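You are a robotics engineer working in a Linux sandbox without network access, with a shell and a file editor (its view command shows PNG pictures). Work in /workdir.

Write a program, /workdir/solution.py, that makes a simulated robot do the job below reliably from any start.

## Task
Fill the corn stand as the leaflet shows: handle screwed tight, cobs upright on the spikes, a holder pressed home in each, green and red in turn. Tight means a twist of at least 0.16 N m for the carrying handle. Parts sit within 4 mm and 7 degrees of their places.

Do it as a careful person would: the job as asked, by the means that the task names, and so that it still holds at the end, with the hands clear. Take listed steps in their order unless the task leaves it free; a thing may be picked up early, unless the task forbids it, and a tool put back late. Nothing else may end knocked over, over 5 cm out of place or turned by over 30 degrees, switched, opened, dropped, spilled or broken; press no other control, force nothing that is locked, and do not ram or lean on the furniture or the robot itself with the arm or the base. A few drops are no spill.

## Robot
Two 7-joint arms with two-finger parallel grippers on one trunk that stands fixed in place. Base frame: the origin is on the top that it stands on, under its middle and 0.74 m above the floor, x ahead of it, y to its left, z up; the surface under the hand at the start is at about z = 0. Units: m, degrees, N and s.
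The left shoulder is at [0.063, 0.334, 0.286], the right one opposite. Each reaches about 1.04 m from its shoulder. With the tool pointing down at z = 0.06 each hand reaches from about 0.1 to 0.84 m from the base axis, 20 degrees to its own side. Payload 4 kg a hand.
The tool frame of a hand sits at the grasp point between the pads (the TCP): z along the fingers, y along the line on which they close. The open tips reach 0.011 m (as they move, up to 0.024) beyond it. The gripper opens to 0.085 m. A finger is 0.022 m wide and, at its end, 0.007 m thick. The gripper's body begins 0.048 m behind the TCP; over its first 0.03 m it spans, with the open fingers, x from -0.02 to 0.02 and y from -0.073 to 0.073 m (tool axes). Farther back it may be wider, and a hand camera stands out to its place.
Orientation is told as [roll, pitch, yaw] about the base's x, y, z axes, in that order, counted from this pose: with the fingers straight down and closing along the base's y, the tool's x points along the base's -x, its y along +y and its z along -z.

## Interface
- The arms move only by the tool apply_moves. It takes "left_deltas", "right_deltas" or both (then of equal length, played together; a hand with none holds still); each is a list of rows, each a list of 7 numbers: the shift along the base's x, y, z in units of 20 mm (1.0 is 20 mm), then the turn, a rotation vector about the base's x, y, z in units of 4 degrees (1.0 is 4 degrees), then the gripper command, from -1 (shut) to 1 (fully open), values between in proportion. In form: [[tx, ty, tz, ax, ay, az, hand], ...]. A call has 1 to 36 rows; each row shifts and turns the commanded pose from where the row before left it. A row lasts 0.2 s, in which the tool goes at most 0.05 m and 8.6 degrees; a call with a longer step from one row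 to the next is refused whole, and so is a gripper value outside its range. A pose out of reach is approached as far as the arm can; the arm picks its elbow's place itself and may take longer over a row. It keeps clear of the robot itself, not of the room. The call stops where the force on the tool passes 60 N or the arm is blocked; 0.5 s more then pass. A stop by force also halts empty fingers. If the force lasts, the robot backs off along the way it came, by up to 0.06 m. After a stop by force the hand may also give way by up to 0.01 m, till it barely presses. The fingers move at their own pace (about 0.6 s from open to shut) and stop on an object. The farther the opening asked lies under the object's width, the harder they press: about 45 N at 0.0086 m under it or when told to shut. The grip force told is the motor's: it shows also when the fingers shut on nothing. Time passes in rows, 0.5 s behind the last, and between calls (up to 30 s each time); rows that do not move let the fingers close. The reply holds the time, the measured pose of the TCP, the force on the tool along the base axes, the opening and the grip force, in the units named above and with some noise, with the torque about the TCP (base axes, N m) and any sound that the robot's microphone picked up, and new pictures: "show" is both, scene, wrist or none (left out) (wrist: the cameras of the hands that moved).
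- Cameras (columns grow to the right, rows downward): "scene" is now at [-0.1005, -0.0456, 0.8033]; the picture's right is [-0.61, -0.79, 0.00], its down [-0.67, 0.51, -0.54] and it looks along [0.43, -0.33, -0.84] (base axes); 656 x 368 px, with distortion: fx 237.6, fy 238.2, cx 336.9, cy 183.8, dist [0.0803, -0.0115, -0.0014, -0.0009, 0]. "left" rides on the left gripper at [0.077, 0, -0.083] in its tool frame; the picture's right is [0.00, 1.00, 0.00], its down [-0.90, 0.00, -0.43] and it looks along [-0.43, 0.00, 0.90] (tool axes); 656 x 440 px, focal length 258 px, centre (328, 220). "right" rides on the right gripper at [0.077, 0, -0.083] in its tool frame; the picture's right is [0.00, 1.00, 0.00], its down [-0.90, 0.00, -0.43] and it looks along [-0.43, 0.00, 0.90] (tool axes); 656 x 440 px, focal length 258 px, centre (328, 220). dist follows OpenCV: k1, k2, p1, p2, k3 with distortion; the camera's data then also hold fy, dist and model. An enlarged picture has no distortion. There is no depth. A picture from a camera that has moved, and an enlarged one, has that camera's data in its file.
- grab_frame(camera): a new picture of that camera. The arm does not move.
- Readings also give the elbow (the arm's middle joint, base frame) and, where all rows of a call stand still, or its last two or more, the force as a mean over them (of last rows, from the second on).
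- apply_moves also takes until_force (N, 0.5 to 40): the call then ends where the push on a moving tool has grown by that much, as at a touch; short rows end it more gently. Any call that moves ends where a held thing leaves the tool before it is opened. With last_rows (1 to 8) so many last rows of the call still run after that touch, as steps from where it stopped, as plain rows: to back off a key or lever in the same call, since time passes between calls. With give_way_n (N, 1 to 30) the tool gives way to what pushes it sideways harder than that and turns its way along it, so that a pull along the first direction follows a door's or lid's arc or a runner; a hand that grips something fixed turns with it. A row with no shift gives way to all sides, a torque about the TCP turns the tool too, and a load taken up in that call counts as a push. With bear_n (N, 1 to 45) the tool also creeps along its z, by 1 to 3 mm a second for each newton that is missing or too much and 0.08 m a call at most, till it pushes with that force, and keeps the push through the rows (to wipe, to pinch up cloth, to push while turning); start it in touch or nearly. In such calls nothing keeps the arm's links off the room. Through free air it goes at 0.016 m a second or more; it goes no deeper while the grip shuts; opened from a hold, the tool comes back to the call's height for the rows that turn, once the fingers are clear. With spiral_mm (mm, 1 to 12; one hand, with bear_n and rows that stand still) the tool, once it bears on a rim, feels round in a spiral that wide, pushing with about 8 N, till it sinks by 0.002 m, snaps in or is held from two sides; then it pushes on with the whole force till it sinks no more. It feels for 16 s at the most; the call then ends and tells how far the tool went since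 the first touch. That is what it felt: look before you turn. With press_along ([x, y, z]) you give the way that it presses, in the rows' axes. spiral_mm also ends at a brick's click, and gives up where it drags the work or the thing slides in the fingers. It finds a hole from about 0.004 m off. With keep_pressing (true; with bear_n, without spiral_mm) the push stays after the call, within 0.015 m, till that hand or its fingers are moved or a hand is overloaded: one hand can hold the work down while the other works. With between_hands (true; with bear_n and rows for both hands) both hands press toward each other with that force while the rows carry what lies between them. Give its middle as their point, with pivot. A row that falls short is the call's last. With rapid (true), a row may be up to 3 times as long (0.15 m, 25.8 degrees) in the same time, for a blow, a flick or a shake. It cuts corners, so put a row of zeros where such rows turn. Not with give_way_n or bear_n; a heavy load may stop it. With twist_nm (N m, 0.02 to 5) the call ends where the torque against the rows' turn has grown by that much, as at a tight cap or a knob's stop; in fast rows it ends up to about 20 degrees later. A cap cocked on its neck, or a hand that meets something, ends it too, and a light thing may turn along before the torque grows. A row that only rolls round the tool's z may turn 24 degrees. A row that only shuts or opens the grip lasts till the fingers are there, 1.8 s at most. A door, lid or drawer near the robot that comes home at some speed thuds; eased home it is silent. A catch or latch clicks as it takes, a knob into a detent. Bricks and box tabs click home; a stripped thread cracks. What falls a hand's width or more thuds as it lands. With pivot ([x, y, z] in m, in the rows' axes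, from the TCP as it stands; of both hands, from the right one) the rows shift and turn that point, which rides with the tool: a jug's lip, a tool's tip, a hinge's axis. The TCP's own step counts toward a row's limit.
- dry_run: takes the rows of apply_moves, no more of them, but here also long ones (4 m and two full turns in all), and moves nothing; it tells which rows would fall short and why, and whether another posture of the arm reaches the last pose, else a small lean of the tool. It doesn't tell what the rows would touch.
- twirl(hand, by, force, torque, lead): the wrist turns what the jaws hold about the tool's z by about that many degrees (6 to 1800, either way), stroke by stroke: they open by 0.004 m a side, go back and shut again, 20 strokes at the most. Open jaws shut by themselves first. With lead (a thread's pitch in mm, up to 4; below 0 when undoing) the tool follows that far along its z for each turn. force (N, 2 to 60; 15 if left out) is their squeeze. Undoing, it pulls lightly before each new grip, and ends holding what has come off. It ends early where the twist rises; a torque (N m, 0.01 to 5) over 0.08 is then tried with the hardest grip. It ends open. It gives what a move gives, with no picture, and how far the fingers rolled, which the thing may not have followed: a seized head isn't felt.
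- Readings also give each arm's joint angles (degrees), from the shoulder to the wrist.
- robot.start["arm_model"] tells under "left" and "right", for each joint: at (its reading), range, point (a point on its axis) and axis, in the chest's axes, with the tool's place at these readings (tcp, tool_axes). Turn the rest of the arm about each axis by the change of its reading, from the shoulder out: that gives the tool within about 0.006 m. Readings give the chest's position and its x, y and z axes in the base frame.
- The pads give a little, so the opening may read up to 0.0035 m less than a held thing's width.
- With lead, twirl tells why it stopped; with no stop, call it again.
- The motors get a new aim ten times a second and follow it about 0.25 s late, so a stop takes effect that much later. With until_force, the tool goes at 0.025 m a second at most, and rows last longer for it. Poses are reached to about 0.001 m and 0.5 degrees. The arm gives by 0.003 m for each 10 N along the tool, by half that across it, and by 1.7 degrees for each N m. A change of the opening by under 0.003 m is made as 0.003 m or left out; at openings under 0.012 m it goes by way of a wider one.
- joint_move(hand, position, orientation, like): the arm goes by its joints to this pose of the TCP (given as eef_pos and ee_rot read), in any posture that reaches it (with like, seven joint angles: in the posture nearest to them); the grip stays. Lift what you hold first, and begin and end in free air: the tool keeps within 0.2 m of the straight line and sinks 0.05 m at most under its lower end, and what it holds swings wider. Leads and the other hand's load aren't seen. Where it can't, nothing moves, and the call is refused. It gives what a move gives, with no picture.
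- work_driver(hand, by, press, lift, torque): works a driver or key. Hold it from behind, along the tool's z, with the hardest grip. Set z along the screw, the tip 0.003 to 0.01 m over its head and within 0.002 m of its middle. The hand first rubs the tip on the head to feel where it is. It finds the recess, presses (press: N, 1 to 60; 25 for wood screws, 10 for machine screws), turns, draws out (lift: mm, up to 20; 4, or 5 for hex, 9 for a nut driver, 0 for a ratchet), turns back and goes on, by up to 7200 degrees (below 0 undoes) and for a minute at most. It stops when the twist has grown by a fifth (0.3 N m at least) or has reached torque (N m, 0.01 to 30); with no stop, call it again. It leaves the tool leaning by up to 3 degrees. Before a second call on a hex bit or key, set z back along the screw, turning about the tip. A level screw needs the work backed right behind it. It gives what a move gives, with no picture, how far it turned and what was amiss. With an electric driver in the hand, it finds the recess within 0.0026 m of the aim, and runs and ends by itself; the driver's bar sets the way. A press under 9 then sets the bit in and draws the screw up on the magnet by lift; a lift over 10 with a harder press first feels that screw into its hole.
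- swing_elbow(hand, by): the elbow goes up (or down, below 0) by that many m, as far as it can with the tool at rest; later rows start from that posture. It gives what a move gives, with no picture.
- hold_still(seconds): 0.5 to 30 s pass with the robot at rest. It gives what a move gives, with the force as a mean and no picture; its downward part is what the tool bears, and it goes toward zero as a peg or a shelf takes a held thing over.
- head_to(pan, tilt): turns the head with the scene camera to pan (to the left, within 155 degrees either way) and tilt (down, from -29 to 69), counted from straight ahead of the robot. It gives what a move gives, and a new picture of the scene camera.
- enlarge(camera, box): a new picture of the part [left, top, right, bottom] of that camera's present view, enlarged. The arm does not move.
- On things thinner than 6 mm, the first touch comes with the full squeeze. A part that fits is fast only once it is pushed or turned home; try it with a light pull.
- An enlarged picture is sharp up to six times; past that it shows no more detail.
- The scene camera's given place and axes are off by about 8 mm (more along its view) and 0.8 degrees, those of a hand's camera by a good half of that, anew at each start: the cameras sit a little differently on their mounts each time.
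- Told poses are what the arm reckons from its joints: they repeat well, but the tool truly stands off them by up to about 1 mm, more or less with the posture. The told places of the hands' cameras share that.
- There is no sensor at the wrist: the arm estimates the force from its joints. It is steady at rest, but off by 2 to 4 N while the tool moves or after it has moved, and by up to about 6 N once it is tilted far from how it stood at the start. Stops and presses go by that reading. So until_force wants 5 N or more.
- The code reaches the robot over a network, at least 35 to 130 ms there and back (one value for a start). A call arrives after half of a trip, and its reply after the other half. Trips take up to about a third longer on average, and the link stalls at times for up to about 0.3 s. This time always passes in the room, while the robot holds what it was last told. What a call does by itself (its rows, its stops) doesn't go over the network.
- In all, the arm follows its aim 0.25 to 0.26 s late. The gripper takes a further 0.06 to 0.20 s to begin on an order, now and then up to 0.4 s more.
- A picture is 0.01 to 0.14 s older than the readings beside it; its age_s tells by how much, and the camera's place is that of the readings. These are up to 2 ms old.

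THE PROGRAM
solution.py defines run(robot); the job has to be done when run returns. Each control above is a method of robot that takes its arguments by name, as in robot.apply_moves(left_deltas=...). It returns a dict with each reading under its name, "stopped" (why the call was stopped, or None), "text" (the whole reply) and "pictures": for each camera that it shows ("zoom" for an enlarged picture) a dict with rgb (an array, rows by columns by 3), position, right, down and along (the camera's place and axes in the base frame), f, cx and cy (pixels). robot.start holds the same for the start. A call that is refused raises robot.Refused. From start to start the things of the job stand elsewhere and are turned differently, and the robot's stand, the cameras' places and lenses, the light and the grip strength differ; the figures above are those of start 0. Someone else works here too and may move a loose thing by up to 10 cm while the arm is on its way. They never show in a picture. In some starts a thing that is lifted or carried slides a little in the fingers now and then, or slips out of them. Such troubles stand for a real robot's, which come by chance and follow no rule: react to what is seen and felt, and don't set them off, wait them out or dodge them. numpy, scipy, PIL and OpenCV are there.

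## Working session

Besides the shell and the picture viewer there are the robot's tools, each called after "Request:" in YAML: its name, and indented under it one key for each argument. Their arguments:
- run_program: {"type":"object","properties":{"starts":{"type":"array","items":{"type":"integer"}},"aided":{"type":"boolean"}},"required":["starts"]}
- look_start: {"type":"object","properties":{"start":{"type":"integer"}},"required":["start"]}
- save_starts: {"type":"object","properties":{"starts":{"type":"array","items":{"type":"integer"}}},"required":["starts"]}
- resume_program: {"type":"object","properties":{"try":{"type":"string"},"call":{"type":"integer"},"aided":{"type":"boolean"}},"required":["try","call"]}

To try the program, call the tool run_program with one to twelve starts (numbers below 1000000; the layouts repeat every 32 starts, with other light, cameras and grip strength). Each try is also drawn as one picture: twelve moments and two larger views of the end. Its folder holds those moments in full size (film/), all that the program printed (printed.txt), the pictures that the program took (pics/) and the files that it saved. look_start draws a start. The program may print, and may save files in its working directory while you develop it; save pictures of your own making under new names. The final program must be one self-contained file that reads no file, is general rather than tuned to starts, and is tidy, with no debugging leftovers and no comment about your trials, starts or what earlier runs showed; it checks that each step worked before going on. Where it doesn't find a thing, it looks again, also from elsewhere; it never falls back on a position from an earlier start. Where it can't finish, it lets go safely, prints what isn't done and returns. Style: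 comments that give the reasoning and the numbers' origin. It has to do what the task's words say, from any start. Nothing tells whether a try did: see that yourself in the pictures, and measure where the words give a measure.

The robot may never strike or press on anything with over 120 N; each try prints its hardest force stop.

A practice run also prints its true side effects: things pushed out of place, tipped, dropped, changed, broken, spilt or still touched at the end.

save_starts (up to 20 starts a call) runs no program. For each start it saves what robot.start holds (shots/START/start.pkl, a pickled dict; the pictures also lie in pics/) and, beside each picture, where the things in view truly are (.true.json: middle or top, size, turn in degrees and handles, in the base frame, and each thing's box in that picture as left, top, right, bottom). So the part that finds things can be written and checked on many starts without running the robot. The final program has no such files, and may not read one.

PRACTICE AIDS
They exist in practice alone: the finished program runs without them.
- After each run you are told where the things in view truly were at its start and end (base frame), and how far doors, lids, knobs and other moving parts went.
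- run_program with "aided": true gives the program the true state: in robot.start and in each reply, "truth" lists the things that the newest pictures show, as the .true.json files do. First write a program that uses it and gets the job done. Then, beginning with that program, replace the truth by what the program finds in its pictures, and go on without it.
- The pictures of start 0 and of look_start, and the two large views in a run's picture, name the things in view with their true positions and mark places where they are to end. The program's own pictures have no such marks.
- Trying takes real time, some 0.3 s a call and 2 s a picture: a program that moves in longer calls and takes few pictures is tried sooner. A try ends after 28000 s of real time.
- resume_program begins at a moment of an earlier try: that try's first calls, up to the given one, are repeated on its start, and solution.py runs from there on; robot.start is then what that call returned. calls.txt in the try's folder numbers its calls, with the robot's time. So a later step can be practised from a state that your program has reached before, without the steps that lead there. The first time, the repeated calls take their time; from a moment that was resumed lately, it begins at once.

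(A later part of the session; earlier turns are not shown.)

```bash
cd /workdir && sed -n 285,345p src/f_job.py
```

```text
            stop = self.planner.viewpoint(part.middle - 0.09 * heading(way), self.arm.joints, None,
                                          way + np.array([-120, -90, -60, 60, 90, 120]))
            if stop:
                self.travel(stop, 0.0)
                views.append(self.look(around(part, 0.03)))
        views = self.room.showing(views, part.middle, self.room.filled)
        if not views:
            return replace(part, examined=True)
        guesses = [part]
        if part.kind != "handle":
            guesses += self.room.guesses(views[0], views[0].project(part.belly), part.kind)
        return replace(best_fit(views, guesses, 0.012, propped=len(views) > 1), examined=True)

    # ---- Handling ----------------------------------------------------------------------------
    def take_hold(self, grasp):
        self.arm.jaws = grasp.opening
        self.travel(grasp)
        if self.lower(grasp.pose) > 0.002:
            raise Trouble("the hand met something on its way down")
        self.arm.grip(0.0)
        if self.arm.opening < grasp.width / 2:
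            raise Trouble("the fingers shut on nothing")

    def approach(self, part, plan):
        """Go over a part as plan says for it; gives the part as it was seen last, and the grasp."""
        grasp = needed(plan(part), "grasp")
        for _ in range(3):
            self.arm.grip(grasp.opening)
            self.travel(grasp)
            part = self.look_again(part)
            grasp = plan(part)
            if not grasp:
                raise Rethink(f"the {part.kind} part can't be taken as planned")
            if self.is_over(grasp):
                break
        return part, grasp

    def roll_free(self, part):
        """Roll a part that the jaws can't get round, as by a wall, a little way into the open."""
        part, touch = self.approach(part, self.plan_rolling)
        self.travel(touch)
        self.lower(shifted(touch.pose, -0.003 * UP))
        for shift, count in ((STILL, 2), (difference(touch.pose, rolled(touch.pose))[0], 20)):
            self.arm.rows(shift, STILL, count, bear_n=TOUCH + 1, press_along=[0, 0, -1])
        self.arm.aim = self.arm.pose
        self.rise()
        self.map_room()

    def pick(self, part, plan):
        part, self.grasp = self.approach(part, plan)
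        self.take_hold(self.grasp)
        held = part.moved(np.linalg.inv(self.arm.pose))
        if abs(held.axis[1]) < END_TO_END:
            flat = np.array([1, 0, 1])      # the pads have centred it and turned it square to them
            held = replace(held, foot=held.foot * flat, axis=unit(held.axis * flat))
        self.origin, self.held = part, held
        self.room.loose.remove(part)
        self.rise()

    def put_down(self, stop):
        self.travel(stop)
```

```bash
cd /workdir && cat src/e_plan.py
```

```text
# ---------------------------------------------------------------------------------------------
# Planning
# ---------------------------------------------------------------------------------------------
RISE = 0.09         # the hand comes and goes straight from this high: a cob then clears the others
SKIM = 0.001        # the least height of a fingertip over the floor; poses are good to 1 mm
ROLL = 0.014        # how far a part can roll under a fingertip that has to keep off a wall
END_TO_END = 0.75   # sine of the skew beyond which jaws hold a part's ends instead of turning it
WIDTH = {"handle": 0.0314, "cob": 0.042, "green": 0.0156, "red": 0.0156}

# A pose in which the hand works, with its opening, how much it is disliked, the width that it is to
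# shut on, if any, and the joint angles at RISE over it.
Stop = namedtuple("Stop", "pose opening cost width posture", defaults=[None, None])
DETOUR = 2.0        # putting a part down on the way costs as much as a gap of 4 mm round the hand
BARRED = 30.0       # more than any usable stop costs
HANGING = np.array([0.0, 8.0, 0.0, 92.0, 0.0, 80.0, 0.0])       # the tool down, 0.34 m up
TUCKED = (-14.0, 0.0, 132.0)    # the wrist high and close in, with room to bend over the other way


def cost_of(stop):
    return stop.cost if stop else np.inf


def barred(margin):
    """The cost that rules out a stop whose margin is used up; its slope leads a search back."""
    return BARRED - 1000 * margin if margin < 0 else 0.0


def pinch(rotation, point, width, inset, edge=0.0):
    """The pose that has a point between the pads, inset behind the tips and edge along its x."""
    return make_pose(rotation, point - rotation @ [edge, 0.0, tip_reach(width) - inset])


def over_floor(pose, floor, width, opening):
    """The pose, raised till the fingertips clear the floor all the way from open to shut."""
    corners = np.array([(x, side * (gap / 2 + 0.007), tip_reach(gap)) for x in (-PAD_HALF, PAD_HALF)
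                        for side in (-1, 1) for gap in (width, opening)])
    return shifted(pose, max(floor + SKIM - transform(pose, corners)[:, 2].min(), 0.0) * UP)


def lying_grasp(part, rotation, opening):
    """The pose that takes a lying part across its body."""
    width = WIDTH[part.kind]
    if part.kind in COLOURS:
        # A corner of the pads goes 7 mm past the axis, and their edge stays 7 mm from the foot:
        # pads that caught the wider flange would let the holder swivel.
        along = rotation[:, 2] @ part.axis
        down = unit(rotation[:, 2] - along * part.axis)
        square = rotation[:, 2] @ down
        corner = 0.007 + (2 * PAD_HALF * square if along < 0 else 0.0137 * along / square)
        pose = pinch(rotation, part.foot + corner * part.axis + 0.007 * down, width, 0.0,
                     np.sign(rotation[:, 0] @ down) * PAD_HALF)
    else:
        height = 0.05 if part.kind == "cob" else BELLY["handle"]
        pose = pinch(rotation, part.foot + height * part.axis, width, 0.012)
    return over_floor(pose, part.lowest, width, opening)


def seating_grasps(part):
    """The grasps from which a part can be set down upright."""
    width = WIDTH[part.kind]
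    opening = width + 0.016
    if not part.upright:
        # What the hand does not lean here, it must lean at the seat; a third here suits both.
        return [Stop(lying_grasp(part, leaning(bearing(part.axis), -lean), opening), opening,
                     abs(lean - 33) / 12, width) for lean in range(10, 51, 5)]
    # The pads cover the part's top end. Only a hand straight over the handle can screw it in.
    height, inset, leans = {
        "handle": (BELLY["handle"], 0.019, [0]),
        "cob": (0.053, 0.015, [0, 20, -20, 35, 50, 65]),
    }.get(part.kind, (0.023, 0.011, [0, 20, 40]))
    point = part.foot + height * part.axis
    # One that is propped up aslant is best taken so that it leans along the pads.
    return [Stop(pinch(leaning(side, lean), point, width, inset), opening,
                 abs(lean - 5) / 20 + 10 * abs(heading(side + 90) @ part.axis), width)
            for lean in leans for side in range(0, 360, 15)]


def shifting_grasp(part, skew, lean, roll=0.0, along=0.0, edge=0.0, inset=0.012):
    """A grasp that is only good for laying a lying part down elsewhere.

    The hand is turned by skew from closing across it. The pads take it at its belly or toward an
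    end of its body (along, -1 to 1); turned nearly along it, they take it end to end.
    """
    side = bearing(part.axis) + skew
    rotation = turn(heading(side), roll) @ leaning(side, lean)
    radii, heights = np.transpose(part.shape)
    length, askew = norm(part.top - part.nose), abs(part.axis @ rotation[:, 1])
    if askew > END_TO_END:
        touched, width = np.array([part.nose, part.top]), min(length, FULLY_OPEN)
    else:
        height = np.interp(along, (-1, 0, 1), (0.008, BELLY[part.kind], heights[-1] - 0.008))
        touched = np.array([part.foot + height * part.axis])
        width = 2 * np.interp(height, heights, radii)
    centre = touched.mean(axis=0)
    # The jaws have to clear as much of the part as they come down beside.
    points = np.vstack([*part.surface(), part.points()]) - centre
    across = points[np.abs(points @ heading(side)) < 0.025] @ rotation[:, 1]
    opening = np.ptp(across) + 0.007
    if opening > FULLY_OPEN:
        return None
    centre += rotation[:, 1] * (across.max() + across.min()) / 2
    pose = over_floor(pinch(rotation, centre, width, inset, edge), part.lowest, width, opening)
    # How far inside their outline the pads touch it. A cob's broad ends are hard to miss.
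    x, _, z = transform(np.linalg.inv(pose), touched).T
    bite = min(PAD_HALF - np.abs(x).max(), tip_reach(width) - z.max())
    bite += 0.008 * (part.kind == "cob" and askew > END_TO_END)
    # Shutting jaws swing the ends of a part that lies askew to them.
    cost = (abs(lean) / 30 + abs(roll) / 8 + abs(along) + 50 * length * askew
            + 4 * ramp(bite, 0.007, 0.002) ** 2)
    return Stop(pose, opening, cost + barred(bite - 0.002), width)


def rolled(touch):
    """Where the hand ends when it has rolled a part: like its top, it goes twice as far."""
    return shifted(touch, 2 * ROLL * heading(bearing(touch[:3, 0])))


def setting(held, foot, side):
    """The pose that has the held part upright at a place, with the camera toward a bearing."""
    rotation = leaning(side, np.degrees(np.arctan2(held.axis[0], -held.axis[2])))
    return make_pose(rotation, foot - rotation @ held.foot)


class Planner:
    """Chooses grasps, postures and ways that the arm reaches and that keep off the room."""

    def __init__(self, kinematics, room):
        self.kinematics, self.room = kinematics, room
        self.failures = 0       # of the step in hand; they make the choice stray from the best
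        self.knacks = []        # what searches for a grasp have found; tried before a new search

    def clearance(self, obstacles, q, opening, held=None):
        """The least gap between the obstacles and the hand, what it holds and the forearm."""
        pose, elbow, wrist = self.kinematics.forward(q)
        spine = np.linspace(pose[:3, 3], wrist, 8)
        gap = prism_distance(obstacles, np.linspace(wrist, elbow, 6)).min() - 0.07
        local = hand_points(round(opening * 1000))
        if held:
            local = np.vstack([local, held.points()])
            spine = np.vstack([spine, transform(pose, held.nose)])
        points = transform(pose, local)
        near = obstacles[prism_distance(obstacles, spine).min(axis=1) < 0.14]
        gaps = prism_distance(near, points).min(axis=0, initial=0.04)
        # The fingertips may skim the table. The rest needs a berth that grows with its distance
        # from them, as errors of angle do.
        distance = norm(local - 0.02 * UP)
        gaps = np.minimum(gaps, points[:, 2] + 0.01) - 0.04 * np.maximum(distance - 0.03, 0)
        return min(gap, gaps.min())

    def priced(self, stop, obstacles, rise=RISE):
        """The stop in each posture that reaches it from above, dearer if it is tight or cramped."""
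        for q in self.kinematics.postures(stop.pose):
            above = self.kinematics.continued(q, shifted(stop.pose, rise * UP))
            # With the wrist nearly straight, the tool can't follow a line.
            if above is None or min(abs(q[5]), abs(above[5])) < 10 or q[5] * above[5] < 0:
                continue
            gap = min(self.clearance(obstacles, at, stop.opening) for at in (q, above))
            if stop.width:      # the pads mustn't take a rim or a spike along with the part
                sweep = transform(stop.pose, swept(stop.opening, stop.width))
                gap = min(gap, prism_distance(obstacles, sweep).min())
            spare = min(self.kinematics.spare(q), self.kinematics.spare(above))
            cost = stop.cost + 6 * ramp(gap, 0.010, 0.0) ** 2 + ramp(spare, 10, 0)
            yield stop._replace(cost=cost + barred(gap - 0.0005), posture=above)

    def usable(self, stop, obstacles, rise=RISE):
        return [way for way in self.priced(stop, obstacles, rise) if way.cost < BARRED]

    def best(self, stops, joints):
        """The cheapest stop, counting the way to it, or None."""
        def price(stop):
            # To bend the wrist over the other way, the arm has to swing out high and wide.
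            return (stop.cost + np.abs(stop.posture - joints).max() / 120
                    + DETOUR * (stop.posture[5] < 0)
                    + max(self.failures - 1, 0) * chance.random())

        chance = np.random.default_rng(self.failures)
        return min(stops, key=price, default=None)

    def choose(self, stops, obstacles, joints, rise=RISE):
        """The best of these stops that is usable, or None."""
        ways = []
        for stop in sorted(stops, key=cost_of):
            if stop.cost < min(map(cost_of, ways), default=np.inf) + 2:
                ways += self.usable(stop, obstacles, rise)
        return self.best(ways, joints)

    def set_down(self, held, foot, joints, obstacles):
        """How to set a held part upright at a place and let go of it, or None."""
        stops = [Stop(setting(held, foot, side), WIDTH[held.kind] + 0.010, 0.0)
                 for side in range(0, 360, 10)]
        return self.choose(stops, obstacles, joints)

    def take(self, part, foot, joints, filled=None):
        """How to take a part so that it can be set upright at a place, or None."""
        obstacles = self.room.obstacles(part, filled)
        endings, options = {}, []
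        for grasp in seating_grasps(part):
            for stop in self.usable(grasp, obstacles):
                held = part.moved(np.linalg.inv(stop.pose))
                lean = round(held.axis[0], 2)
                if lean not in endings:
                    endings[lean] = self.set_down(held, foot, joints, obstacles)
                if endings[lean]:
                    # A standing part is alike from all sides, so the hand can turn while empty.
                    turning = ramp(np.abs(endings[lean].posture - stop.posture).max(), 90, 330)
                    cost = stop.cost + endings[lean].cost + 3 * turning * part.upright
                    options.append(stop._replace(cost=cost))
        return self.best(options, joints)

    def difficulty(self, seat, filled=None):
        """What it costs to fill a seat among the filled ones, with a part that lies quite free."""
        part = resting(seat[0], np.zeros(3), 0.0, 0.0 if seat[0] in COLOURS else None)
        obstacles, least = self.room.obstacles(None, filled), np.inf
        for cost, pose in sorted({g.cost: g.pose for g in seating_grasps(part)}.items()):
            if cost < least:
                stop = self.set_down(part.moved(np.linalg.inv(pose)), self.room.seated(seat).foot,
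                                     HANGING, obstacles)
                least = min(least, cost + cost_of(stop))
        return least

    def order(self, seats):
        """The order in which to fill seats: last is the one that its neighbours hinder least."""
        rest, order = list(seats), []
        while rest:
            order.insert(0, min(rest, key=lambda seat: self.difficulty(
                seat, [other for other in rest if other != seat] + self.room.filled)))
            rest.remove(order[0])
        return order

    def awkwardness(self, part, filled=None):
        """The cost of the best grasp from which a part could be seated."""
        obstacles = self.room.obstacles(part, filled)
        return cost_of(self.choose(seating_grasps(part), obstacles, HANGING))

    def shifting(self, part, joints, filled=None, thorough=True):
        """How to take a part in any way at all, or None. A holder can't be stood elsewhere."""
        def price(values):
            grasp = shifting_grasp(part, *values)
            return min(map(cost_of, self.priced(grasp, obstacles) if grasp else []), default=999)

        def best_of(choices):
            grasps = [shifting_grasp(part, *values) for values in choices]
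            return self.choose(filter(None, grasps), obstacles, joints)

        obstacles = self.room.obstacles(part, filled)
        if part.upright:
            return self.choose(seating_grasps(part) * (part.kind not in COLOURS), obstacles, joints)
        plain = itertools.product((0, 180), range(-45, 46, 15))
        stop = best_of([*plain, *self.knacks[-4:]])
        # Wedged against something, it leaves the hand only a few narrow ways. Seek them out.
        for skew in (0, 180, 90, 270):
            if thorough and cost_of(stop) > 4:
                bounds = [(skew - 50, skew + 50), (-60, 60), (-20, 20), (-1, 1), (-0.012, 0.012),
                          (0.0, 0.016)]
                self.knacks.append(differential_evolution(price, bounds, popsize=5, maxiter=20,
                                                          polish=False, seed=self.failures).x)
                stop = min(stop, best_of(self.knacks[-1:]), key=cost_of)
        return stop

    def rolling(self, part, joints):
        """How to put the shut fingertips on a lying part's widest ring and draw them off; or None.

        The hand's back clears a wall at a lean of 25 degrees; leaning much more, the tips skid.
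        """
        obstacles, stops = self.room.obstacles(part), []
        ring = part.foot if part.kind in COLOURS else part.belly
        for side, skew, lean in itertools.product((90, -90), range(-15, 16, 5), (0, 15, 25, 28)):
            rotation = leaning(bearing(part.axis) + side + skew, -lean)
            touch = pinch(rotation, ring - part.radius * rotation[:, 2], 0.0, 0.0, ROLL - PAD_HALF)
            if not part.upright and self.usable(Stop(rolled(touch), 0.0, 0.0), obstacles):
                stops.append(Stop(touch, 0.0, 2 * lean / 5 + abs(skew) / 10))
        return self.choose(stops, obstacles, joints)

    def hems_in(self, seat, part):
        """Whether filling a seat would make it hard to get at a lying part that is free now."""
        def effort(filled):
            direct = self.awkwardness(part, filled)
            if direct < DETOUR:
                return direct
            plain = self.shifting(part, HANGING, filled, thorough=False)
            return min(direct, DETOUR + cost_of(plain))

        if part.upright or norm(part.middle - self.room.seated(seat).foot) > 0.2:
            return False
        later = effort(self.room.filled + [seat])
        return (later > 2 * DETOUR and later >= effort(self.room.filled) + 0.5
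                and bool(self.shifting(part, HANGING)))

    def lay_down(self, part, grasp, joints):
        """Where to lay a part, as it lay in this grasp, so that it is easy to seat; or None."""
        obstacles, options = self.room.obstacles(), []
        below = at_height(part.middle, part.lowest)
        for spot, yaw in itertools.product(self.room.free_spots()[:12], range(0, 360, 30)):
            motion = turn_about(below, turn(UP, yaw), spot - below)
            stops = self.usable(grasp._replace(pose=motion @ grasp.pose, cost=0.0), obstacles)
            later = self.awkwardness(part.moved(motion), ALL_SEATS) if stops else np.inf
            options += [stop._replace(cost=stop.cost + 2 * later) for stop in stops if later < 3]
        return self.best(options, joints)

    def viewpoint(self, point, joints, held, sides=range(0, 360, 30), slant=0.0, distance=0.36):
        """Where to look down on a point, so that it shows well above the fingers, or None."""
        stops = []
        for side, extra in itertools.product(sides, (0, 10, -10, 20, -20, 30)):
            rotation = leaning(side, slant + extra + 10)
            eye = point - distance * leaning(side, slant + extra)[:, 2]
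            stops.append(Stop(make_pose(rotation, eye - rotation @ CAMERA_AT), FULLY_OPEN,
                              abs(extra) / 10))
        obstacles = self.room.obstacles()
        ways = [way for stop in stops for way in self.usable(stop, obstacles, 0.0)
                if self.clearance(obstacles, way.posture, FULLY_OPEN, held) > 0.015]
        return self.best(ways, joints)

    def route(self, start, goal, opening, held):
        """Postures that lead from one to the other clear of the room: direct, or by higher ones."""
        def raised(q, height):
            pose = self.kinematics.forward(q)[0]
            above = self.kinematics.continued(q, shifted(pose, height * UP))
            return [] if above is None else [above]

        def high(q):
            tucked = np.array([q[0], *TUCKED, *q[4:]])
            return [[top] for top in (*np.linspace(q, tucked, 5)[1:], (q[0], *HANGING[1:6], q[6]))]

        @lru_cache(maxsize=None)
        def effort(a, b):
            seconds = 0.5 + np.abs(np.subtract(b, a)).max() / 20
            if held:
                # A part that slips rolls about as far as it has fallen, so it is carried low.
                track = self.kinematics.track(a, b)
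                seconds += 20 * norm(np.diff(track, axis=0)).sum()
                seconds *= track[:, 2].mean() / 0.15
            return seconds + 20 * ramp(self.kinematics.freedom(np.linspace(a, b, 90)).min(), 7, 2)

        @lru_cache(maxsize=None)
        def clear(a, b, berth):
            path = np.linspace(a, b, int(np.abs(np.subtract(b, a)).max() / 3) + 2)
            return all(self.clearance(obstacles, q, opening, held) > berth for q in path)

        obstacles = self.room.obstacles()
        ends = min(self.clearance(obstacles, q, opening, held) for q in (start, goal))
        leaving, arriving = ([[], raised(q, 0.07), raised(q, 0.15)]
                             + [raised(q, 0.07) + top for top in high(q)] for q in (start, goal))
        middle = (start + goal) / 2
        unrolled = middle * [1, 1, 1, 1, 0, 0, 1]       # the safest place to straighten the wrist
        between = [[], *high(middle), [unrolled], *high(unrolled)]
        vias = [a + b + c[::-1] for a, b, c in itertools.product(leaving, between, arriving)]
        vias += self.straight_ways(start, goal) if held else []
        ways = [list(map(tuple, (start, *via, goal))) for via in vias]
        ways.sort(key=lambda way: sum(map(effort, way, way[1:])))
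        for berth, way in itertools.product(np.minimum((0.02, 0.004), ends - 0.003), ways):
            steps = list(zip(way, way[1:]))
            if all(clear(a, b, berth) for a, b in steps):
                return [q for a, b in steps for q in self.legs(np.array(a), np.array(b))]
        raise Trouble("no clear way for the arm")

    def straight_ways(self, start, goal):
        """Ways on which the TCP goes straight to a place, where the wrist turns, and on from it."""
        glide, (first, *_, last) = self.kinematics.glide, self.kinematics.track(start, goal)
        ways = [glide(start, goal)]
        for share, rise, early in itertools.product((0, 0.3, 0.6), (0, 0.05, 0.1), (True, False)):
            place = at_height(first + share * (last - first), first[2] + rise)
            before, after = (self.kinematics.placing(place, q) for q in (start, goal))
            way = glide(start, after) if early else [*glide(start, before), before,
                                                     *glide(before, after)]
            ways.append([*way, after, *glide(after, goal)])
        return [way for way in ways if all(self.kinematics.spare(q) >= 0 for q in way)]

    def legs(self, start, goal):
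        """Halve a move by the joints till it neither bulges nor sags more than the robot allows."""
        track = self.kinematics.track(start, goal)
        bulge = norm(track - np.linspace(track[0], track[-1], len(track))).max()
        if bulge < 0.12 and track[:, 2].min() > track[[0, -1], 2].min() - 0.025:
            return [goal]
        return self.legs(start, (start + goal) / 2) + self.legs((start + goal) / 2, goal)
```

```bash
cd /workdir && cat src/d_room.py
```

```text
# ---------------------------------------------------------------------------------------------
# What stands where
# ---------------------------------------------------------------------------------------------
# The least match by which a thing counts as seen: about half of what the real one gives.
LEAST_MATCH = {"handle": 0.42, "cob": 0.38, "green": 0.45, "red": 0.45,
               "stand": 0.15, "tray": 0.35, "block": 0.5}
FAINT, SURE = 0.3, 0.65     # from afar, a part that matches between these needs a closer look
TOP_MARK = {"handle": BELLY["handle"], "cob": COB_HEIGHT}       # heights of the knob and the core
IN_SEAT = 0.25      # at a seat, a part matches by 0.4 even in glare, and an empty seat by 0.1


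def blur(image, width):
    return cv2.GaussianBlur(image, (0, 0), width / CELL)


def peaks(image, least):
    """The ground points at which an image of the ground has a peak, the highest first."""
    found = (image == cv2.dilate(image, np.ones((11, 11)))) & (image > least)
    return GROUND[found][np.argsort(-image[found])]


def seen(thing):
    return thing.match > LEAST_MATCH[thing.kind]


class Room:
    """The map. A seat on the stand is named (kind of part, number of the spike)."""

    def __init__(self, shoulder):
        # The robot's own columns, with the berth that the arm gives them: two arms and the head.
        self.columns = [prism(shoulder, 0.34, 0.06), prism(shoulder * [1, -1, 1], 0.8, 0.1),
                        prism((-0.08, 0.0), 0.9, 0.08)]
        self.shoulder = shoulder
        self.scenery = list(self.columns)
        self.bare = None        # how far round each point of the ground there is nothing but wood
        self.far_end = None     # the x of the leaflet's foot, beyond which the view is poor
        self.slabs = {}
        self.loose = []
        self.filled = []
        self.aside = {}         # where the cobs stand that are off their spikes for a while

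    @property
    def stand(self):
        return self.slabs["stand"]

    def spike_foot(self, spike):
        return transform(self.stand.pose, SPIKE_RING * heading(45.0 * spike) + PLATE_TOP * UP)

    def seated(self, seat):
        """The part as it is to end in a seat, or as it has been set aside from there."""
        kind, spike = seat
        if kind == "handle":
            return Part(kind, at_height(self.stand.middle, HUB_TOP), UP)
        foot = self.aside.get(spike, self.spike_foot(spike))
        return Part(kind, foot + (kind in COLOURS) * COB_HEIGHT * UP, UP)

    def waiting_handle(self):
        return Part("handle", transform(self.slabs["block"].pose, BLOCK_PEG), UP)

    def locate(self, view, pixel, height):
        """The point that a pixel shows if it is so high over the floor there, and that floor."""
        floors = [slab.prisms()[0] for slab in self.slabs.values()]
        floors += [self.seated(seat).prism() for seat in self.filled
                   if seat[0] == "cob" and height < BELLY["red"]]   # a holder may lie on a cob
        floor = max([piece.height for piece in floors
                     if footprint_distance(piece, view.on_level(pixel, piece.height + height)) < 0],
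                    default=0.0)
        return view.on_level(pixel, floor + height), floor

    def furniture(self):
        return [piece for slab in self.slabs.values() for piece in slab.prisms()]

    def obstacles(self, part=None, filled=None):
        """All but this part as prisms, with these seats filled (or those that are by now)."""
        prisms = self.furniture()
        if "stand" in self.slabs:
            prisms += [prism(self.spike_foot(spike), SPIKE_TOP, 0.005) for spike in range(8)]
            prisms += [self.seated(seat).prism() for seat in filled or self.filled]
        prisms += [other.prism() for other in self.loose if other is not part]
        return np.array(self.scenery + prisms)

    def showing(self, views, point, seats=()):
        """The views in which neither hand, scenery nor the parts in these seats hide a point."""
        def shows(view):
            if np.isnan(sample(view.colour, view.project(point)[None, None])).any():
                return False
            sight = np.linspace(point, view.eye, 60)
            return (prism_distance(self.scenery, sight).min() > -0.012
                    and all(prism_distance(self.seated(seat).prism(), sight).min() > -0.002
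                            for seat in seats))
        return [view for view in views if shows(view)]

    def map_scenery(self, views):
        """Find the walls ahead and on the right, where the wood ends, and the leaflets."""
        self.bare = CELL * ndimage.distance_transform_edt(mosaic(views, "timber", GROUND) > 0.2)
        x, y, _ = GROUND[(self.bare > 0.04) & (GROUND[..., 0] > 0.15)].T
        ahead, right = x[y < 0].max(initial=0) + 0.03, y.min(initial=0) - 0.03
        # The leaflet's foot is a long edge across the top, with the paper on its far side.
        form = FORMS["leaflet"]
        width, height = 2 * form.half[1], form.height + 0.02
        strip = cv2.blur(mosaic(views, "leaflet", GROUND), (round(width / CELL), 15))
        guesses = [Slab("leaflet", make_pose(np.eye(3), foot))
                   for foot in peaks(np.roll(strip, -8, axis=0) - np.roll(strip, 8, axis=0), 0.1)
                   if 0.3 < foot[0] < ahead - 0.1 and right + width / 2 < foot[1] < -width / 2]
        leaflet = best_fit(views, needed(guesses[:10], "leaflet"), 0.06)
        self.far_end = leaflet.middle[0]
        # Another job's leaflet stands in line with it, where the wood to its left ends.
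        left = y[np.abs(x - leaflet.middle[0] - 0.08) < CELL].max(initial=right) + 0.03
        self.scenery = [
            *self.columns,
            prism((ahead + 1, 0.0), 2.0, half=(1.0, 3.0)),
            prism((0.0, right - 1), 2.0, half=(3.0, 1.0)),
            # The sheet is mapped thick, so that no line of sight seems to pass through it.
            prism(transform(leaflet.pose, 0.025 * EX), height, 0.005, (0.025, width / 2),
                  bearing(leaflet.pose[:3, 0]), form.slant),
            prism((self.far_end + 0.2, left + 1), height, 0.0, (0.2, 1.0), 0.0, form.slant)]

    def place_slab(self, views, kind):
        """Search all the top that the arm works on for the stand or the tray."""
        look = mosaic(views, kind, GROUND + FORMS[kind].height * UP)
        patches = (blur(look, 0.05) - 0.7 * blur(look, 0.12)) * (norm(GROUND - self.shoulder) < 0.8)
        spots = [spot for spot in peaks(patches, 0.02) if self.showing(views, spot)][:3]
        rotations = [turn(UP, yaw) for yaw in range(0, 180, 30)]
        if kind == "stand":     # its round rim tells no turn
            rotations = [self.stand.pose[:3, :3] if kind in self.slabs else np.eye(3)]
        fits = [best_fit(self.showing(views, spot),
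                         [Slab(kind, make_pose(rotation, spot)) for rotation in rotations], 0.04)
                for spot in spots]
        self.slabs[kind] = max(needed(list(filter(seen, fits)), kind), key=lambda slab: slab.match)

    def place_block(self, views):
        """Find the block by the pattern of its holes; its outline tells which way round it is."""
        guesses = [guess for view in views for guess in hole_patterns(view)
                   if self.showing([view], guess.middle)]
        fits = [fit(self.showing(views, guess.middle), guess, 0.006, finest=0.001)
                for guess in guesses]
        scores = {block: block.match + guess.match for block, guess in zip(fits, guesses)
                  if seen(block)}
        block = max(needed(scores, "block"), key=scores.get)
        steps = np.arange(-0.006, 0.006, 0.0005)
        poses = [block.pose @ make_pose(turn(UP, yaw), (x, y, 0.0))
                 for yaw, x, y in itertools.product(np.arange(-2, 2.1, 0.5), steps, steps)]
        darkness = mosaic(self.showing(views, block.middle) or views, "dark",
                          np.array([transform(pose, BLOCK_HOLES) for pose in poses]))
        self.slabs["block"] = replace(block, pose=poses[np.argmax(darkness.sum(axis=1))])

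    def map_furniture(self, views):
        self.map_scenery(views)
        self.place_slab(views, "stand")
        self.place_slab(views, "tray")
        self.place_block(views)

    def add(self, part):
        """Map a loose part. Walls are mapped on the near side, but can't be nearer than it is."""
        self.loose.append(part)
        gaps = prism_distance(self.scenery, part.surface()).min(axis=1)
        self.scenery = [piece._replace(radius=piece.radius + min(gap, 0.0))
                        for piece, gap in zip(self.scenery, gaps)]

    def neighbours(self, parts):
        """The other loose parts that are within a hand's half width of these."""
        return [other for other in self.loose if other not in parts
                and any(norm(other.belly - part.belly) < 0.08 for part in parts)]

    def free_spots(self, part=None):
        """Bare places for a part, the roomiest at a handy reach first."""
        spots = GROUND[::8, ::8].reshape(-1, 3)
        space = np.minimum(footprint_distance(self.obstacles(part), spots).min(axis=0),
                           self.bare[::8, ::8].ravel())
        # The floor behind the arms and a board beyond the tray are of wood too.
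        space[(spots[:, 0] < self.shoulder[0] + 0.03) | (spots[:, 0] > self.far_end)] = 0
        space[spots[:, 1] > max(slab.middle[1] for slab in self.slabs.values()) + 0.1] = 0
        reach = norm((spots - self.shoulder)[:, :2])
        order = np.argsort(ramp(space, 0.1, 0.0) + 2 * np.abs(reach - 0.42))
        return [spots[k] for k in order if space[k] > 0.04]

    def topmost(self):
        """For each spike, the kind of thing that tops it."""
        return {**dict.fromkeys(range(8), "spike"),
                **{spike: kind for kind, spike in sorted(self.filled)
                   if kind != "handle" and spike not in self.aside}}

    def align_stand(self, view, stand):
        """Turn the stand till its spikes, or what tops them, agree with a view."""
        angles = np.arange(0.0, 360.0, 0.25)
        ring = transform(stand.pose, SPIKE_RING * heading(angles))[None]

        def trace(kind):
            if kind == "spike":
                band = ring + unit(ring - stand.middle) * np.arange(-4, 5)[:, None, None] * 0.0005
                return np.tanh(3 * glint(view, band + SPIKE_TOP * UP).max(axis=0))
            part = resting(kind, stand.middle, PLATE_TOP + (kind in COLOURS) * COB_HEIGHT)
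            return contrast(view, part, np.pad(ring[0] - stand.middle, ((0, 0), (0, 3))), 0.002)

        kinds = self.topmost()
        traces = {kind: trace(kind) for kind in set(kinds.values())}
        score = sum(np.roll(traces[kinds[spike]], -spike * len(angles) // 8) for spike in kinds)
        # Of turns that look alike, the smallest keeps the spikes' numbers.
        best = np.argmax(score - np.abs(wrap(angles)) / 45)
        return replace(stand, pose=stand.pose @ make_pose(turn(UP, angles[best]), np.zeros(3)))

    def landmarks(self, view):
        """Where the spikes, or what tops them, are mapped and where they show: (count, 2, 3)."""
        pairs = []
        for spike, kind in self.topmost().items():
            if kind == "spike":
                tip = at_height(self.spike_foot(spike), SPIKE_TOP)
                pairs += [(tip, point) for point in spike_tip(view, tip)]
            else:
                part = self.seated((kind, spike))
                found = fit([view], part, 0.006)
                pairs += [(part.foot, found.foot)] * int(found.match > IN_SEAT)
        return np.reshape(pairs, (-1, 2, 3))

    def measure_stand(self, view):
        """Map the stand by a view from above: roughly by its rim, then by its landmarks.

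        Gives whether most of these then agree.
        """
        before = self.stand
        self.slabs["stand"] = self.align_stand(view, fit([view], before, 0.012))
        mapped, shown = np.moveaxis(self.landmarks(view), 1, 0)

        def motion(x):
            return turn_about(self.stand.middle, turn(UP, x[2]), [x[0], x[1], 0.0])

        if len(mapped) >= 5:
            x = least_squares(lambda x: (transform(motion(x), mapped) - shown).ravel() / 0.0005,
                              np.zeros(3), loss="soft_l1", x_scale="jac").x
            if np.sum(norm(transform(motion(x), mapped) - shown) < 0.002) >= 5:
                self.slabs["stand"] = self.stand.moved(motion(x))
                return True
        self.slabs["stand"] = before
        return False

    def shows_filled(self, view, seat, within):
        """Whether a view from above shows a seat's part so near to its place."""
        wanted = self.seated(seat)
        found = fit([view], wanted, 0.006)
        return found.match > IN_SEAT and norm(found.foot - wanted.foot) < within

    def is_stuck(self, part):
        """Whether a holder stands beside the block's holes, so with its pin in the wood."""
        holes = transform(self.slabs["block"].pose, BLOCK_HOLES)
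        return (part.kind in COLOURS and part.upright and self.slabs["block"].covers(part.foot)
                and norm((holes - part.foot)[:, :2]).min() > 0.003)     # the holes' radius

    def admits(self, views, part, others=()):
        """Whether a part can be real: of its own colour, and neither print nor another's edge."""
        if part.kind == "handle" and mosaic(views, "knob", part.belly[None, None]) < 0.2:
            return False
        return (prism_distance(self.scenery, part.points()).min() > -0.015
                and all(norm(part.middle - other.middle) > 1.4 * part.radius for other in others))

    def find(self, views, kind):
        """All that may be a part of a kind and isn't on the map, the best match first."""
        if kind != "handle":
            return self.follow_hints(views, kind, [True] * (kind == "cob") + [False])
        waiting = self.waiting_handle()
        handle = fit(self.showing(views, waiting.foot) or views, waiting, 0.004)
        if seen(handle):
            return [handle]
        guesses = [guess for guess in ranked(lying_handles(views, self.scenery))
                   if prism_distance(self.furniture(), guess.points()).min() > -0.005]
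        lying = [best_fit(self.showing(views, guess.middle) or views, [guess], 0.012)
                 for guess in guesses[:6]]
        return ranked(ranked(part for part in lying if self.admits(views, part))[:2]
                      + self.follow_hints(views, kind, [True]))

    def follow_hints(self, views, kind, passes):
        """Fit parts where they may show; each pass goes by their tops (true) or their bellies."""
        known, found = [*map(self.seated, self.filled), *self.loose], []
        for by_top, view in itertools.product(passes, views):
            for pixel in hints(view, kind, by_top):
                taken = [part.surface() for part in known + found if part.kind == kind]
                if sample(np.float32(view.mask(taken, 3)), pixel[None, None]).item() != 0:
                    continue
                guesses = self.guesses(view, pixel, kind, by_top)
                showing = self.showing(views, guesses[0].belly, self.filled)
                if view in showing:
                    part = best_fit(showing, guesses, 0.012)
                    if part.match > FAINT and self.admits(showing, part, known + found):
                        found.append(part)
        return ranked(found)

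    def guesses(self, view, pixel, kind, by_top=False):
        """The ways in which a part may rest where a pixel shows its belly, or its top."""
        standing = resting(kind, *self.locate(view, pixel, (TOP_MARK if by_top else BELLY)[kind]))
        if by_top:
            return [standing]
        place = self.locate(view, pixel, standing.radius)
        lying = [resting(kind, *place, way) for way in range(0, 360, 30)]
        if kind in COLOURS and not self.slabs["block"].covers(standing.foot):
            return lying        # a holder stands only with its pin in the block
        return lying + [standing]


def hints(view, kind, by_top):
    """The pixels that may show the belly of a part, or the knob or core of one that stands."""
    def look(name, width):
        return blur(np.nan_to_num(sample(view.looks[name], pixels)), width)

    radius = SHAPES[kind][0][0]
    rise = (TOP_MARK[kind] if by_top else radius) * UP
    pixels = view.project(GROUND + rise)
    if kind == "handle":
        spots = peaks(look("pale", 0.03) - look("pale", 0.009), 0.12)
    elif by_top:
        spots = peaks((look("pale", 0.006) - look("pale", 0.011)) * look("cob", 0.01) ** 2, 0.01)
    else:
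        spots = peaks(look(kind, 0.7 * radius), 0.3)
    return view.project(spots + rise)


def lying_handles(views, scenery):
    """For each way of lying, the handle where the views best show a shaft that ends in a knob."""
    @lru_cache(maxsize=None)
    def layer(look, level):
        points = GROUND + level * CELL * UP
        free = prism_distance(scenery, points).min(axis=0).reshape(GROUND.shape[:2]) > 0
        return blur(mosaic(views, look, points) * free, 0.006 if look == "knob" else 0.002)

    def shown(look, point):
        x, y, z = np.round(point / CELL).astype(int)
        return np.roll(layer(look, z), (-x, -y), axis=(0, 1))

    floors = np.arange(0.0, 0.035, 0.008)       # an end that juts over an edge rises above it
    for under_foot, under_knob, way in itertools.product(floors, floors[:4], range(0, 360, 5)):
        part = resting("handle", np.zeros(3), under_foot, way)
        part = replace(part, axis=unit(part.belly + (under_knob - under_foot) * UP - part.foot))
        shaft = [shown("shaft", part.foot + up * part.axis) for up in np.linspace(0.02, 0.1, 6)]
        score = (shown("knob", part.belly) * np.prod(shaft, axis=0) ** 0.5).ravel()
        place = GROUND.reshape(-1, 3)[score.argmax()]
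        yield Part("handle", part.foot + place, part.axis, score.max())


def hole_patterns(view):
    """The block where a view shows its holes best, once for each way round."""
    def best(yaw):
        cells = np.round(BLOCK_HOLES @ turn(UP, yaw).T / CELL).astype(int)
        score = sum(np.roll(specks, -cell[:2], axis=(0, 1)) for cell in cells).ravel()
        pose = make_pose(turn(UP, yaw), GROUND.reshape(-1, 3)[score.argmax()])
        return Slab("block", pose, score.max())

    pixels = view.project(GROUND + FORMS["block"].height * UP)
    dark = np.nan_to_num(sample(view.looks["dark"], pixels))
    specks = np.clip(dark - cv2.medianBlur(dark, 5), -0.2, 0.2)
    # Print has darker specks than the holes are, but no calm wood round them.
    specks = np.minimum(blur(specks, 0.002), 0.08) - blur(np.abs(specks), 0.012)
    block = ranked(map(best, range(0, 360, 2)))[0]
    centre = transform(block.pose, BLOCK_HOLES.mean(axis=0))
    return [block, block.moved(turn_about(centre, turn(UP, 180), np.zeros(3)))]


def glint(view, points):
    """How much each point of a grid shines out of its surroundings, as a spike's flat tip does."""
    size = 0.0008 * view.scale(points.mean(axis=(0, 1)))
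    near, wide = (cv2.GaussianBlur(view.colour[..., 1], (0, 0), k * size) for k in (0.8, 2.0))
    return np.nan_to_num(sample(np.log(near / wide), view.project(points)))


def spike_tip(view, near):
    """A list of the spike's tip that shows within 5 mm of a point, empty if none does."""
    points = near + np.moveaxis(np.mgrid[-50:51, -50:51, 0:1], 0, -1)[:, :, 0] * 0.0001
    shine = glint(view, points)
    if shine.max() < 0.1:
        return []
    weights = np.maximum(shine - 0.7 * shine.max(), 0)
    return [np.average(points.reshape(-1, 3), axis=0, weights=weights.ravel())]


def calibrate(views, stand):
    """Find the camera's mount, with the stand's place, from where several views show the spikes.

    Gives the mount, the stand and the typical miss that is left (m).
    """
    tips = SPIKE_RING * heading(np.arange(8) * 45.0) + SPIKE_TOP * UP
    hub = FORMS["stand"].height * UP
    sightings = []
    for view in views:
        # The rim takes up most of a view's error, which leaves each tip close to its place.
        local = fit([view], stand, 0.03, shifts=(EX, EY, UP))
        found = [(transform(local.pose, hub), hub)] * int(seen(local))
        for tip in tips if view.scale(stand.middle) > 1000 else ():
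            found += [(point, tip) for point in spike_tip(view, transform(local.pose, tip))]
        sightings += [(view.told, unit(point - view.eye) @ view.pose[:3, :3], target)
                      for point, target in found]
    if len(sightings) < 24:
        raise Trouble("the spikes don't show")
    told, rays, targets = map(np.array, zip(*sightings))

    def unpack(x):
        return (make_pose(cv2.Rodrigues(x[3:6])[0], x[:3]),
                stand.pose @ make_pose(turn(UP, x[8]), [x[6], x[7], 0.0]))

    def misses(x):
        mount, pose = unpack(x)
        eyes = told @ mount
        return np.cross(transform(pose, targets) - eyes[:, :3, 3],
                        np.einsum("nij,nj->ni", eyes[:, :3, :3], rays))

    # A sighting is good to 0.4 pixels; the mount is said to be off by some 5 mm (more along the
    # view) and half a degree.
    error = 0.0015 * norm(told[:, :3, 3] - stand.middle)[:, None]
    spread = np.array([0.005, 0.005, 0.01, 0.008, 0.008, 0.008])
    x = least_squares(lambda x: np.append(misses(x) / error, x[:6] / spread), np.zeros(9),
                      loss="soft_l1", x_scale="jac").x
    mount, pose = unpack(x)
    return mount, replace(stand, pose=pose), np.median(norm(misses(x)))
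```

```bash
cd /workdir && cat dev/x_ring.py; for s in 4104 4107 4108; do echo "== $s"; cat runs/054_start$s/printed.txt | head -20; ls runs/054_start$s; done; cat dev/wrap.py
```

```text
import os
_k=int(os.getcwd().split('start')[-1]) if 'start' in os.getcwd() else 0
_rng=np.random.default_rng(_k); _kinds=('cob',) if _k%3==0 else COLOURS; _n=[int(_rng.integers(7,9) if _k%3==0 else _rng.integers(6,9))]
_ins=Job.insert
def insert(J,seat):
    _n[0]-=seat[0] in _kinds
    if _n[0]==0:
        _n[0]=-1; A=J.arm; R=J.room; out=unit(at_height(R.spike_foot(seat[1])-R.stand.middle,0))
        if seat[0]=='cob':
            J.carry_over(at_height(R.stand.middle+.041*turn(UP,112)@out,.15)); A.line(shifted(A.aim,-.085*UP),.01)
        else:
            J.carry_over(R.seated(seat).foot); A.line(shifted(A.aim,-.06*UP-.025*out),.01)
        print('inject',seat); A.grip(A.opening+.008); A.line(shifted(A.aim,.05*UP+.02*out),.012); A.grip(0.); J.check_hold('left the tool')
    return _ins(J,seat)
Job.insert=insert
_BIG+=('move_cob',); _trace('move_cob')
_mc=Job.move_cob
def move_cob(J,*a):
    r=_mc(J,*a); print('mv',a[0],len(a),r,end='; '); return r
Job.move_cob=move_cob
_fl=Job.fill
_pd=Job.put_down; _once=[_k%5==0]
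def put_down(J,stop):
    if _once[0] and sys._getframe(1).f_code.co_name=='move_cob' and J.arm.opening<.02:
        _once[0]=False; A=J.arm; print('inject compound'); A.line(make_pose(turn(A.aim[:3,1],20)@A.aim[:3,:3],A.aim[:3,3]-.03*UP)); A.grip(.04); A.line(shifted(A.aim,.06*UP),.012); A.grip(0.); J.check_hold('left the tool')
    return _pd(J,stop)
Job.put_down=put_down
def fill(J,seat):
    _fl(J,seat)
    if _n[0]<0 and not J.lost() and not J.room.aside and sys._getframe(1).f_code.co_name=='persist': J.undone=lambda:[]; raise ValueError('test over')
Job.fill=fill
== 4104
inject ('cob', 0)
Trouble: the cob part slipped out of the fingers
Stopped, as test over. Not done: the last check
t 774 cpu 64 pics 63
calls.txt
film
film.png
jm.pkl
log.pkl
log.txt
pics
printed.txt
solution.py
== 4107
Trouble: the fingers shut on nothing
inject ('cob', 7)
Trouble: the cob part slipped out of the fingers
mv 3 2 False; mv 4 2 False; mv 2 2 False; mv 5 2 True; mv 3 2 False; mv 4 2 False; mv 2 2 False; Trouble: found no grasp
mv 5 1 True; Trouble: found no cob part
mv 3 2 False; mv 4 2 False; mv 2 2 False; mv 5 2 True; mv 5 1 True; Trouble: found no cob part
Trouble: found no cob part
mv 3 2 False; mv 4 2 False; mv 2 2 False; mv 5 2 True; Trouble: the cob part slipped out of the fingers
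Trouble: found no cob part
Trouble: the fingers shut on nothing
mv 3 2 False; mv 4 2 False; mv 2 2 False; mv 5 2 True; mv 5 1 True; Trouble: found no cob part
Trouble: found no cob part
Stopped, as a step has failed ten times. Not done: cob part on spike 8, green part on spike 1, red part on spike 2, green part on spike 3, red part on spike 4, green part on spike 5, red part on spike 6, green part on spike 7, red part on spike 8
t 1607 cpu 259 pics 201
calls.txt
film
film.png
jm.pkl
log.pkl
log.txt
pics
printed.txt
solution.py
== 4108
Trouble: the fingers shut on nothing
inject ('red', 3)
Trouble: the red part slipped out of the fingers
mv 4 2 True; mv 5 2 False; mv 3 2 False; mv 6 2 True; mv 5 2 True; mv 3 2 False; Trouble: found no grasp
mv 3 2 False; Trouble: found no grasp
mv 3 2 False; Trouble: found no grasp
mv 3 2 False; Trouble: found no grasp
mv 3 2 False; Trouble: found no grasp
mv 5 1 True; mv 6 1 True; mv 4 1 True; Stopped, as test over. Not done: the last check
t 2080 cpu 208 pics 200
calls.txt
film
film.png
jm.pkl
log.pkl
log.txt
pics
printed.txt
solution.py


# ======================= development wrapper =======================
import pickle, sys, time, traceback, copy
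np.set_printoptions(precision=4, suppress=True, linewidth=200)
_run = run
_L = []; _M = []; _F = []; _D = [0]; _J = []
def _fmt(x):
    if isinstance(x, Part): return '%s(%s %s m%.2f)' % (x.kind, (x.foot*1000).round(1), x.axis.round(3), x.match)
    if isinstance(x, Slab): return '%s(%s %.1f m%.2f)' % (x.kind, (x.middle[:2]*1000).round(1), bearing(x.pose[:3, 0]), x.match)
    if isinstance(x, Stop): return 'Stop(%s z%s cam%.0f op%.0f c%.1f)' % ((x.pose[:3, 3]*1000).round(1), x.pose[:3, 2].round(2), bearing(x.pose[:3, 0]), x.opening*1000, x.cost)
    if isinstance(x, View): return 'view'
    if callable(x): return getattr(x, '__name__', '?')
    if isinstance(x, np.ndarray): return str((x[:3, 3]*1000).round(1)) if x.shape == (4, 4) else str(x) if x.size < 8 else '[..]'
    if isinstance(x, float): return '%.4f' % x
    if isinstance(x, list): return '[%d]' % len(x)
    return str(x)
def _log(*a):
    _F[0].write('%6.0f %s%s\n' % (_J[0].arm.reading.get('t', 0) if _J else 0, ' '*_D[0], ' '.join(map(_fmt, a)))); _F[0].flush()
def _trace(name):
    f = getattr(Job, name)
    def g(self, *a, **k):
        big = name in _BIG
        if big: _log('>'+name, *a)
        _D[0] += 1
        try: r = f(self, *a, **k)
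        except Exception as e:
            _D[0] -= 1; _log('!'+name, repr(e)[:200]); raise
        _D[0] -= 1
        arm = self.arm; extra = []
        if name in ('lower', 'press', 'rise', 'screw_tight'): extra = ['at', arm.pose, 'F', arm.force.round(0), 'op %.1f' % (arm.opening*1000)]
        if name in ('measure_held', 'pick'): extra = ['held', self.held]
        if name in ('inspect_stand', 'calibrate_camera'): extra = [self.room.stand]
        if name == 'calibrate_camera': extra += [self.camera.mount]
        _log(name, *(() if big else a), '->', r, *extra)
        if name == 'map_room':
            for x in [*self.room.slabs.values(), *self.room.loose]: _log('     ', x)
        return r
    g.__name__ = name
    setattr(Job, name, g)
_BIG = ('fill', 'shift', 'insert', 'map_room', 'back_off', 'pick', 'fetch')
for _n in (*_BIG, 'lower', 'press', 'rise', 'calibrate_camera', 'inspect_stand', 'review', 'look_again', 'measure_held', 'locate_seat', 'screw_tight', 'put_down', 'travel', 'stand_in_place', 'examine', 'roll_free', 'free_holders'):
    if hasattr(Job, _n): _trace(_n)
_fit = fit
def fit(views, thing, *a, **k):
    r = _fit(views, thing, *a, **k); c = sys._getframe(1).f_code.co_name
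    if hasattr(Job, c): _log('fit', c, r, 'd', ((r.middle-thing.middle)*1000).round(1))
    return r
class _Robot:
    def __init__(s, r): s.r = r; s.n = 0
    def __getattr__(s, k):
        f = getattr(s.r, k)
        if k in ('start', 'Refused'): return f
        def g(*a, **kw):
            s.n += 1
            if k == 'joint_move':
                A = _J[0].arm; q0 = A.joints; t0 = A.reading['t']; like = np.array(kw['like'])
                try: r = f(*a, **kw)
                except Exception:
                    s.n -= 1; _M.append((q0, like, None, 0, 0)); _log('JM refused', q0.round(0), like.round(0)); raise
                q1 = np.array(r['right_joint angles']); e = norm(np.array(r['right_eef_pos'])-kw['position']); _M.append((q0, like, q1, r['t']-t0, e))
                if np.abs(q1-like).max() > 12 or e > .003: _log('JM odd', q0.round(0), like.round(0), q1.round(0), 'dt %.1f e %.1f' % (r['t']-t0, e*1000))
            else: r = f(*a, **kw)
            if r.get('stopped') and 'as much as' not in r['stopped']: _log('STOP', k, r['stopped'][:150])
            snd = [l for l in r['text'].splitlines() if 'sound' in l.lower() or 'heard' in l.lower()]
            if snd: _log('SOUND', snd[0], kw.get('bear_n', ''))
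            if k == 'twirl' or 'spiral_mm' in kw: _log(k, ' | '.join(r['text'].splitlines()[-4:]))
            if k in ('grab_frame', 'enlarge'):
                J = _J[0]; fr = sys._getframe(1); st = []
                while fr: st.append(fr.f_code.co_name); fr = fr.f_back
                tag = [x for x in st if x != 'g'][1]
                _L.append(dict(tag=tag, call=s.n, tool=J.arm.pose, opening=J.arm.opening, truth=r.get('truth'), mount=J.camera.mount, gains=J.camera.gains,
                               held=J.held and vars(J.held), filled=list(J.room.filled), slabs={k: v.pose for k, v in J.room.slabs.items()}, loose=[vars(p) for p in J.room.loose], scenery=list(np.array(J.room.scenery)), joints=J.arm.joints))
                _log('PIC', s.n, tag)
            return r
        return g
_init = Job.__init__
def _i(self, robot): _init(self, robot); _J[:] = [self]
Job.__init__ = _i
def run(robot):
    _F[:] = [open('log.txt', 'w')]; t = time.process_time()
    try: _run(_Robot(robot))
    except Exception: traceback.print_exc(limit=-3, file=sys.stdout)
    pickle.dump(_L, open('log.pkl', 'wb')); pickle.dump(_M, open('jm.pkl', 'wb'))
    print('t %.0f cpu %.0f pics %d' % (_J[0].arm.reading['t'], time.process_time()-t, len(_L)))
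```

```bash
cd /workdir && grep -n "slipped" runs/054_start4104/log.txt | head -3; awk '/slipped/{f=1} f' runs/054_start4104/log.txt | grep -v "travel\|PIC" | cut -c1-170 | head -70
```

```text
306:   691 !fill Trouble('the cob part slipped out of the fingers')
   691 !fill Trouble('the cob part slipped out of the fingers')
   691 >back_off
   693 back_off -> None
   698  inspect_stand -> view stand([ 249.6 -368.2] -0.4 m0.53)
   698 review ('cob', 0) -> [1]
   698 >map_room
   725  inspect_stand -> view stand([ 249.6 -368.3] -0.4 m0.55)
   725 map_room -> None
   725       stand([ 249.6 -368.3] -0.4 m0.55)
   725       tray([ 241.9 -132.2] 0.8 m0.82)
   725       block([ 265.  -609.5] -0.0 m0.81)
   725       cob([ 158.7 -200.8    4. ] [0. 0. 1.] m0.68)
   725       green([  65.3 -707.9   10.8] [-0.758  0.641 -0.122] m0.77)
   725       green([ 411.9 -421.2   10.8] [ 0.065  0.99  -0.122] m0.75)
   725       green([ 204.6 -586.4   24. ] [0. 0. 1.] m0.67)
   725       green([  94.1 -540.3   10.8] [-0.986  0.114 -0.122] m0.65)
   725       red([ 345.3 -742.9   10.8] [ 0.941  0.316 -0.122] m0.78)
   725       red([ 200.  -798.4   10.8] [ 0.883  0.453 -0.122] m0.77)
   725       red([ 397.7 -558.9   10.8] [ 0.903 -0.412 -0.122] m0.76)
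   725       red([  45.  -595.8   10.8] [-0.825 -0.552 -0.122] m0.73)
   725 >fill ('cob', 0)
   725  >fetch ('cob', 0)
   725   >pick cob([ 158.7 -200.8    4. ] [0. 0. 1.] m0.68) plan
   736    look_again cob([ 158.7 -200.8    4. ] [0. 0. 1.] m0.68) -> cob([ 160.9 -199.9    4. ] [0. 0. 1.] m0.88)
   744    lower [ 162.7 -198.1   63.9] -> 0.0003 at [ 162.5 -198.4   64.2] F [-0. -1.  2.] op 58.4
   747    rise -> None at [ 162.8 -198.6  153.6] F [ 0. -1. -0.] op 42.1
   747   pick -> None held cob([18.4 -0.  57.3] [-0.34  0.   -0.94] m0.88)
   747  fetch -> None
   747  >insert ('cob', 0)
   752   stand_in_place -> True
   758   lower [ 329.5 -370.    68.2] -> 0.0001 at [ 329.5 -369.7   68.3] F [-1. -0.  1.] op 42.1
   758  insert -> Stop([ 329.5 -370.    68.2] z[-0.29  0.17 -0.94] cam-30 op52 c0.0)
   763  press [1] -> None at [ 330.  -369.9   68.2] F [-2. -1.  5.] op 42.1
   766  rise -> None at [ 329.4 -370.1  156.6] F [-1. -2.  1.] op 52.9
   772   inspect_stand -> view stand([ 249.5 -368.3] -0.4 m0.50)
   772  review ('cob', 0) -> [0]
   772 fill -> None
   772 >back_off
   774 back_off -> None
```

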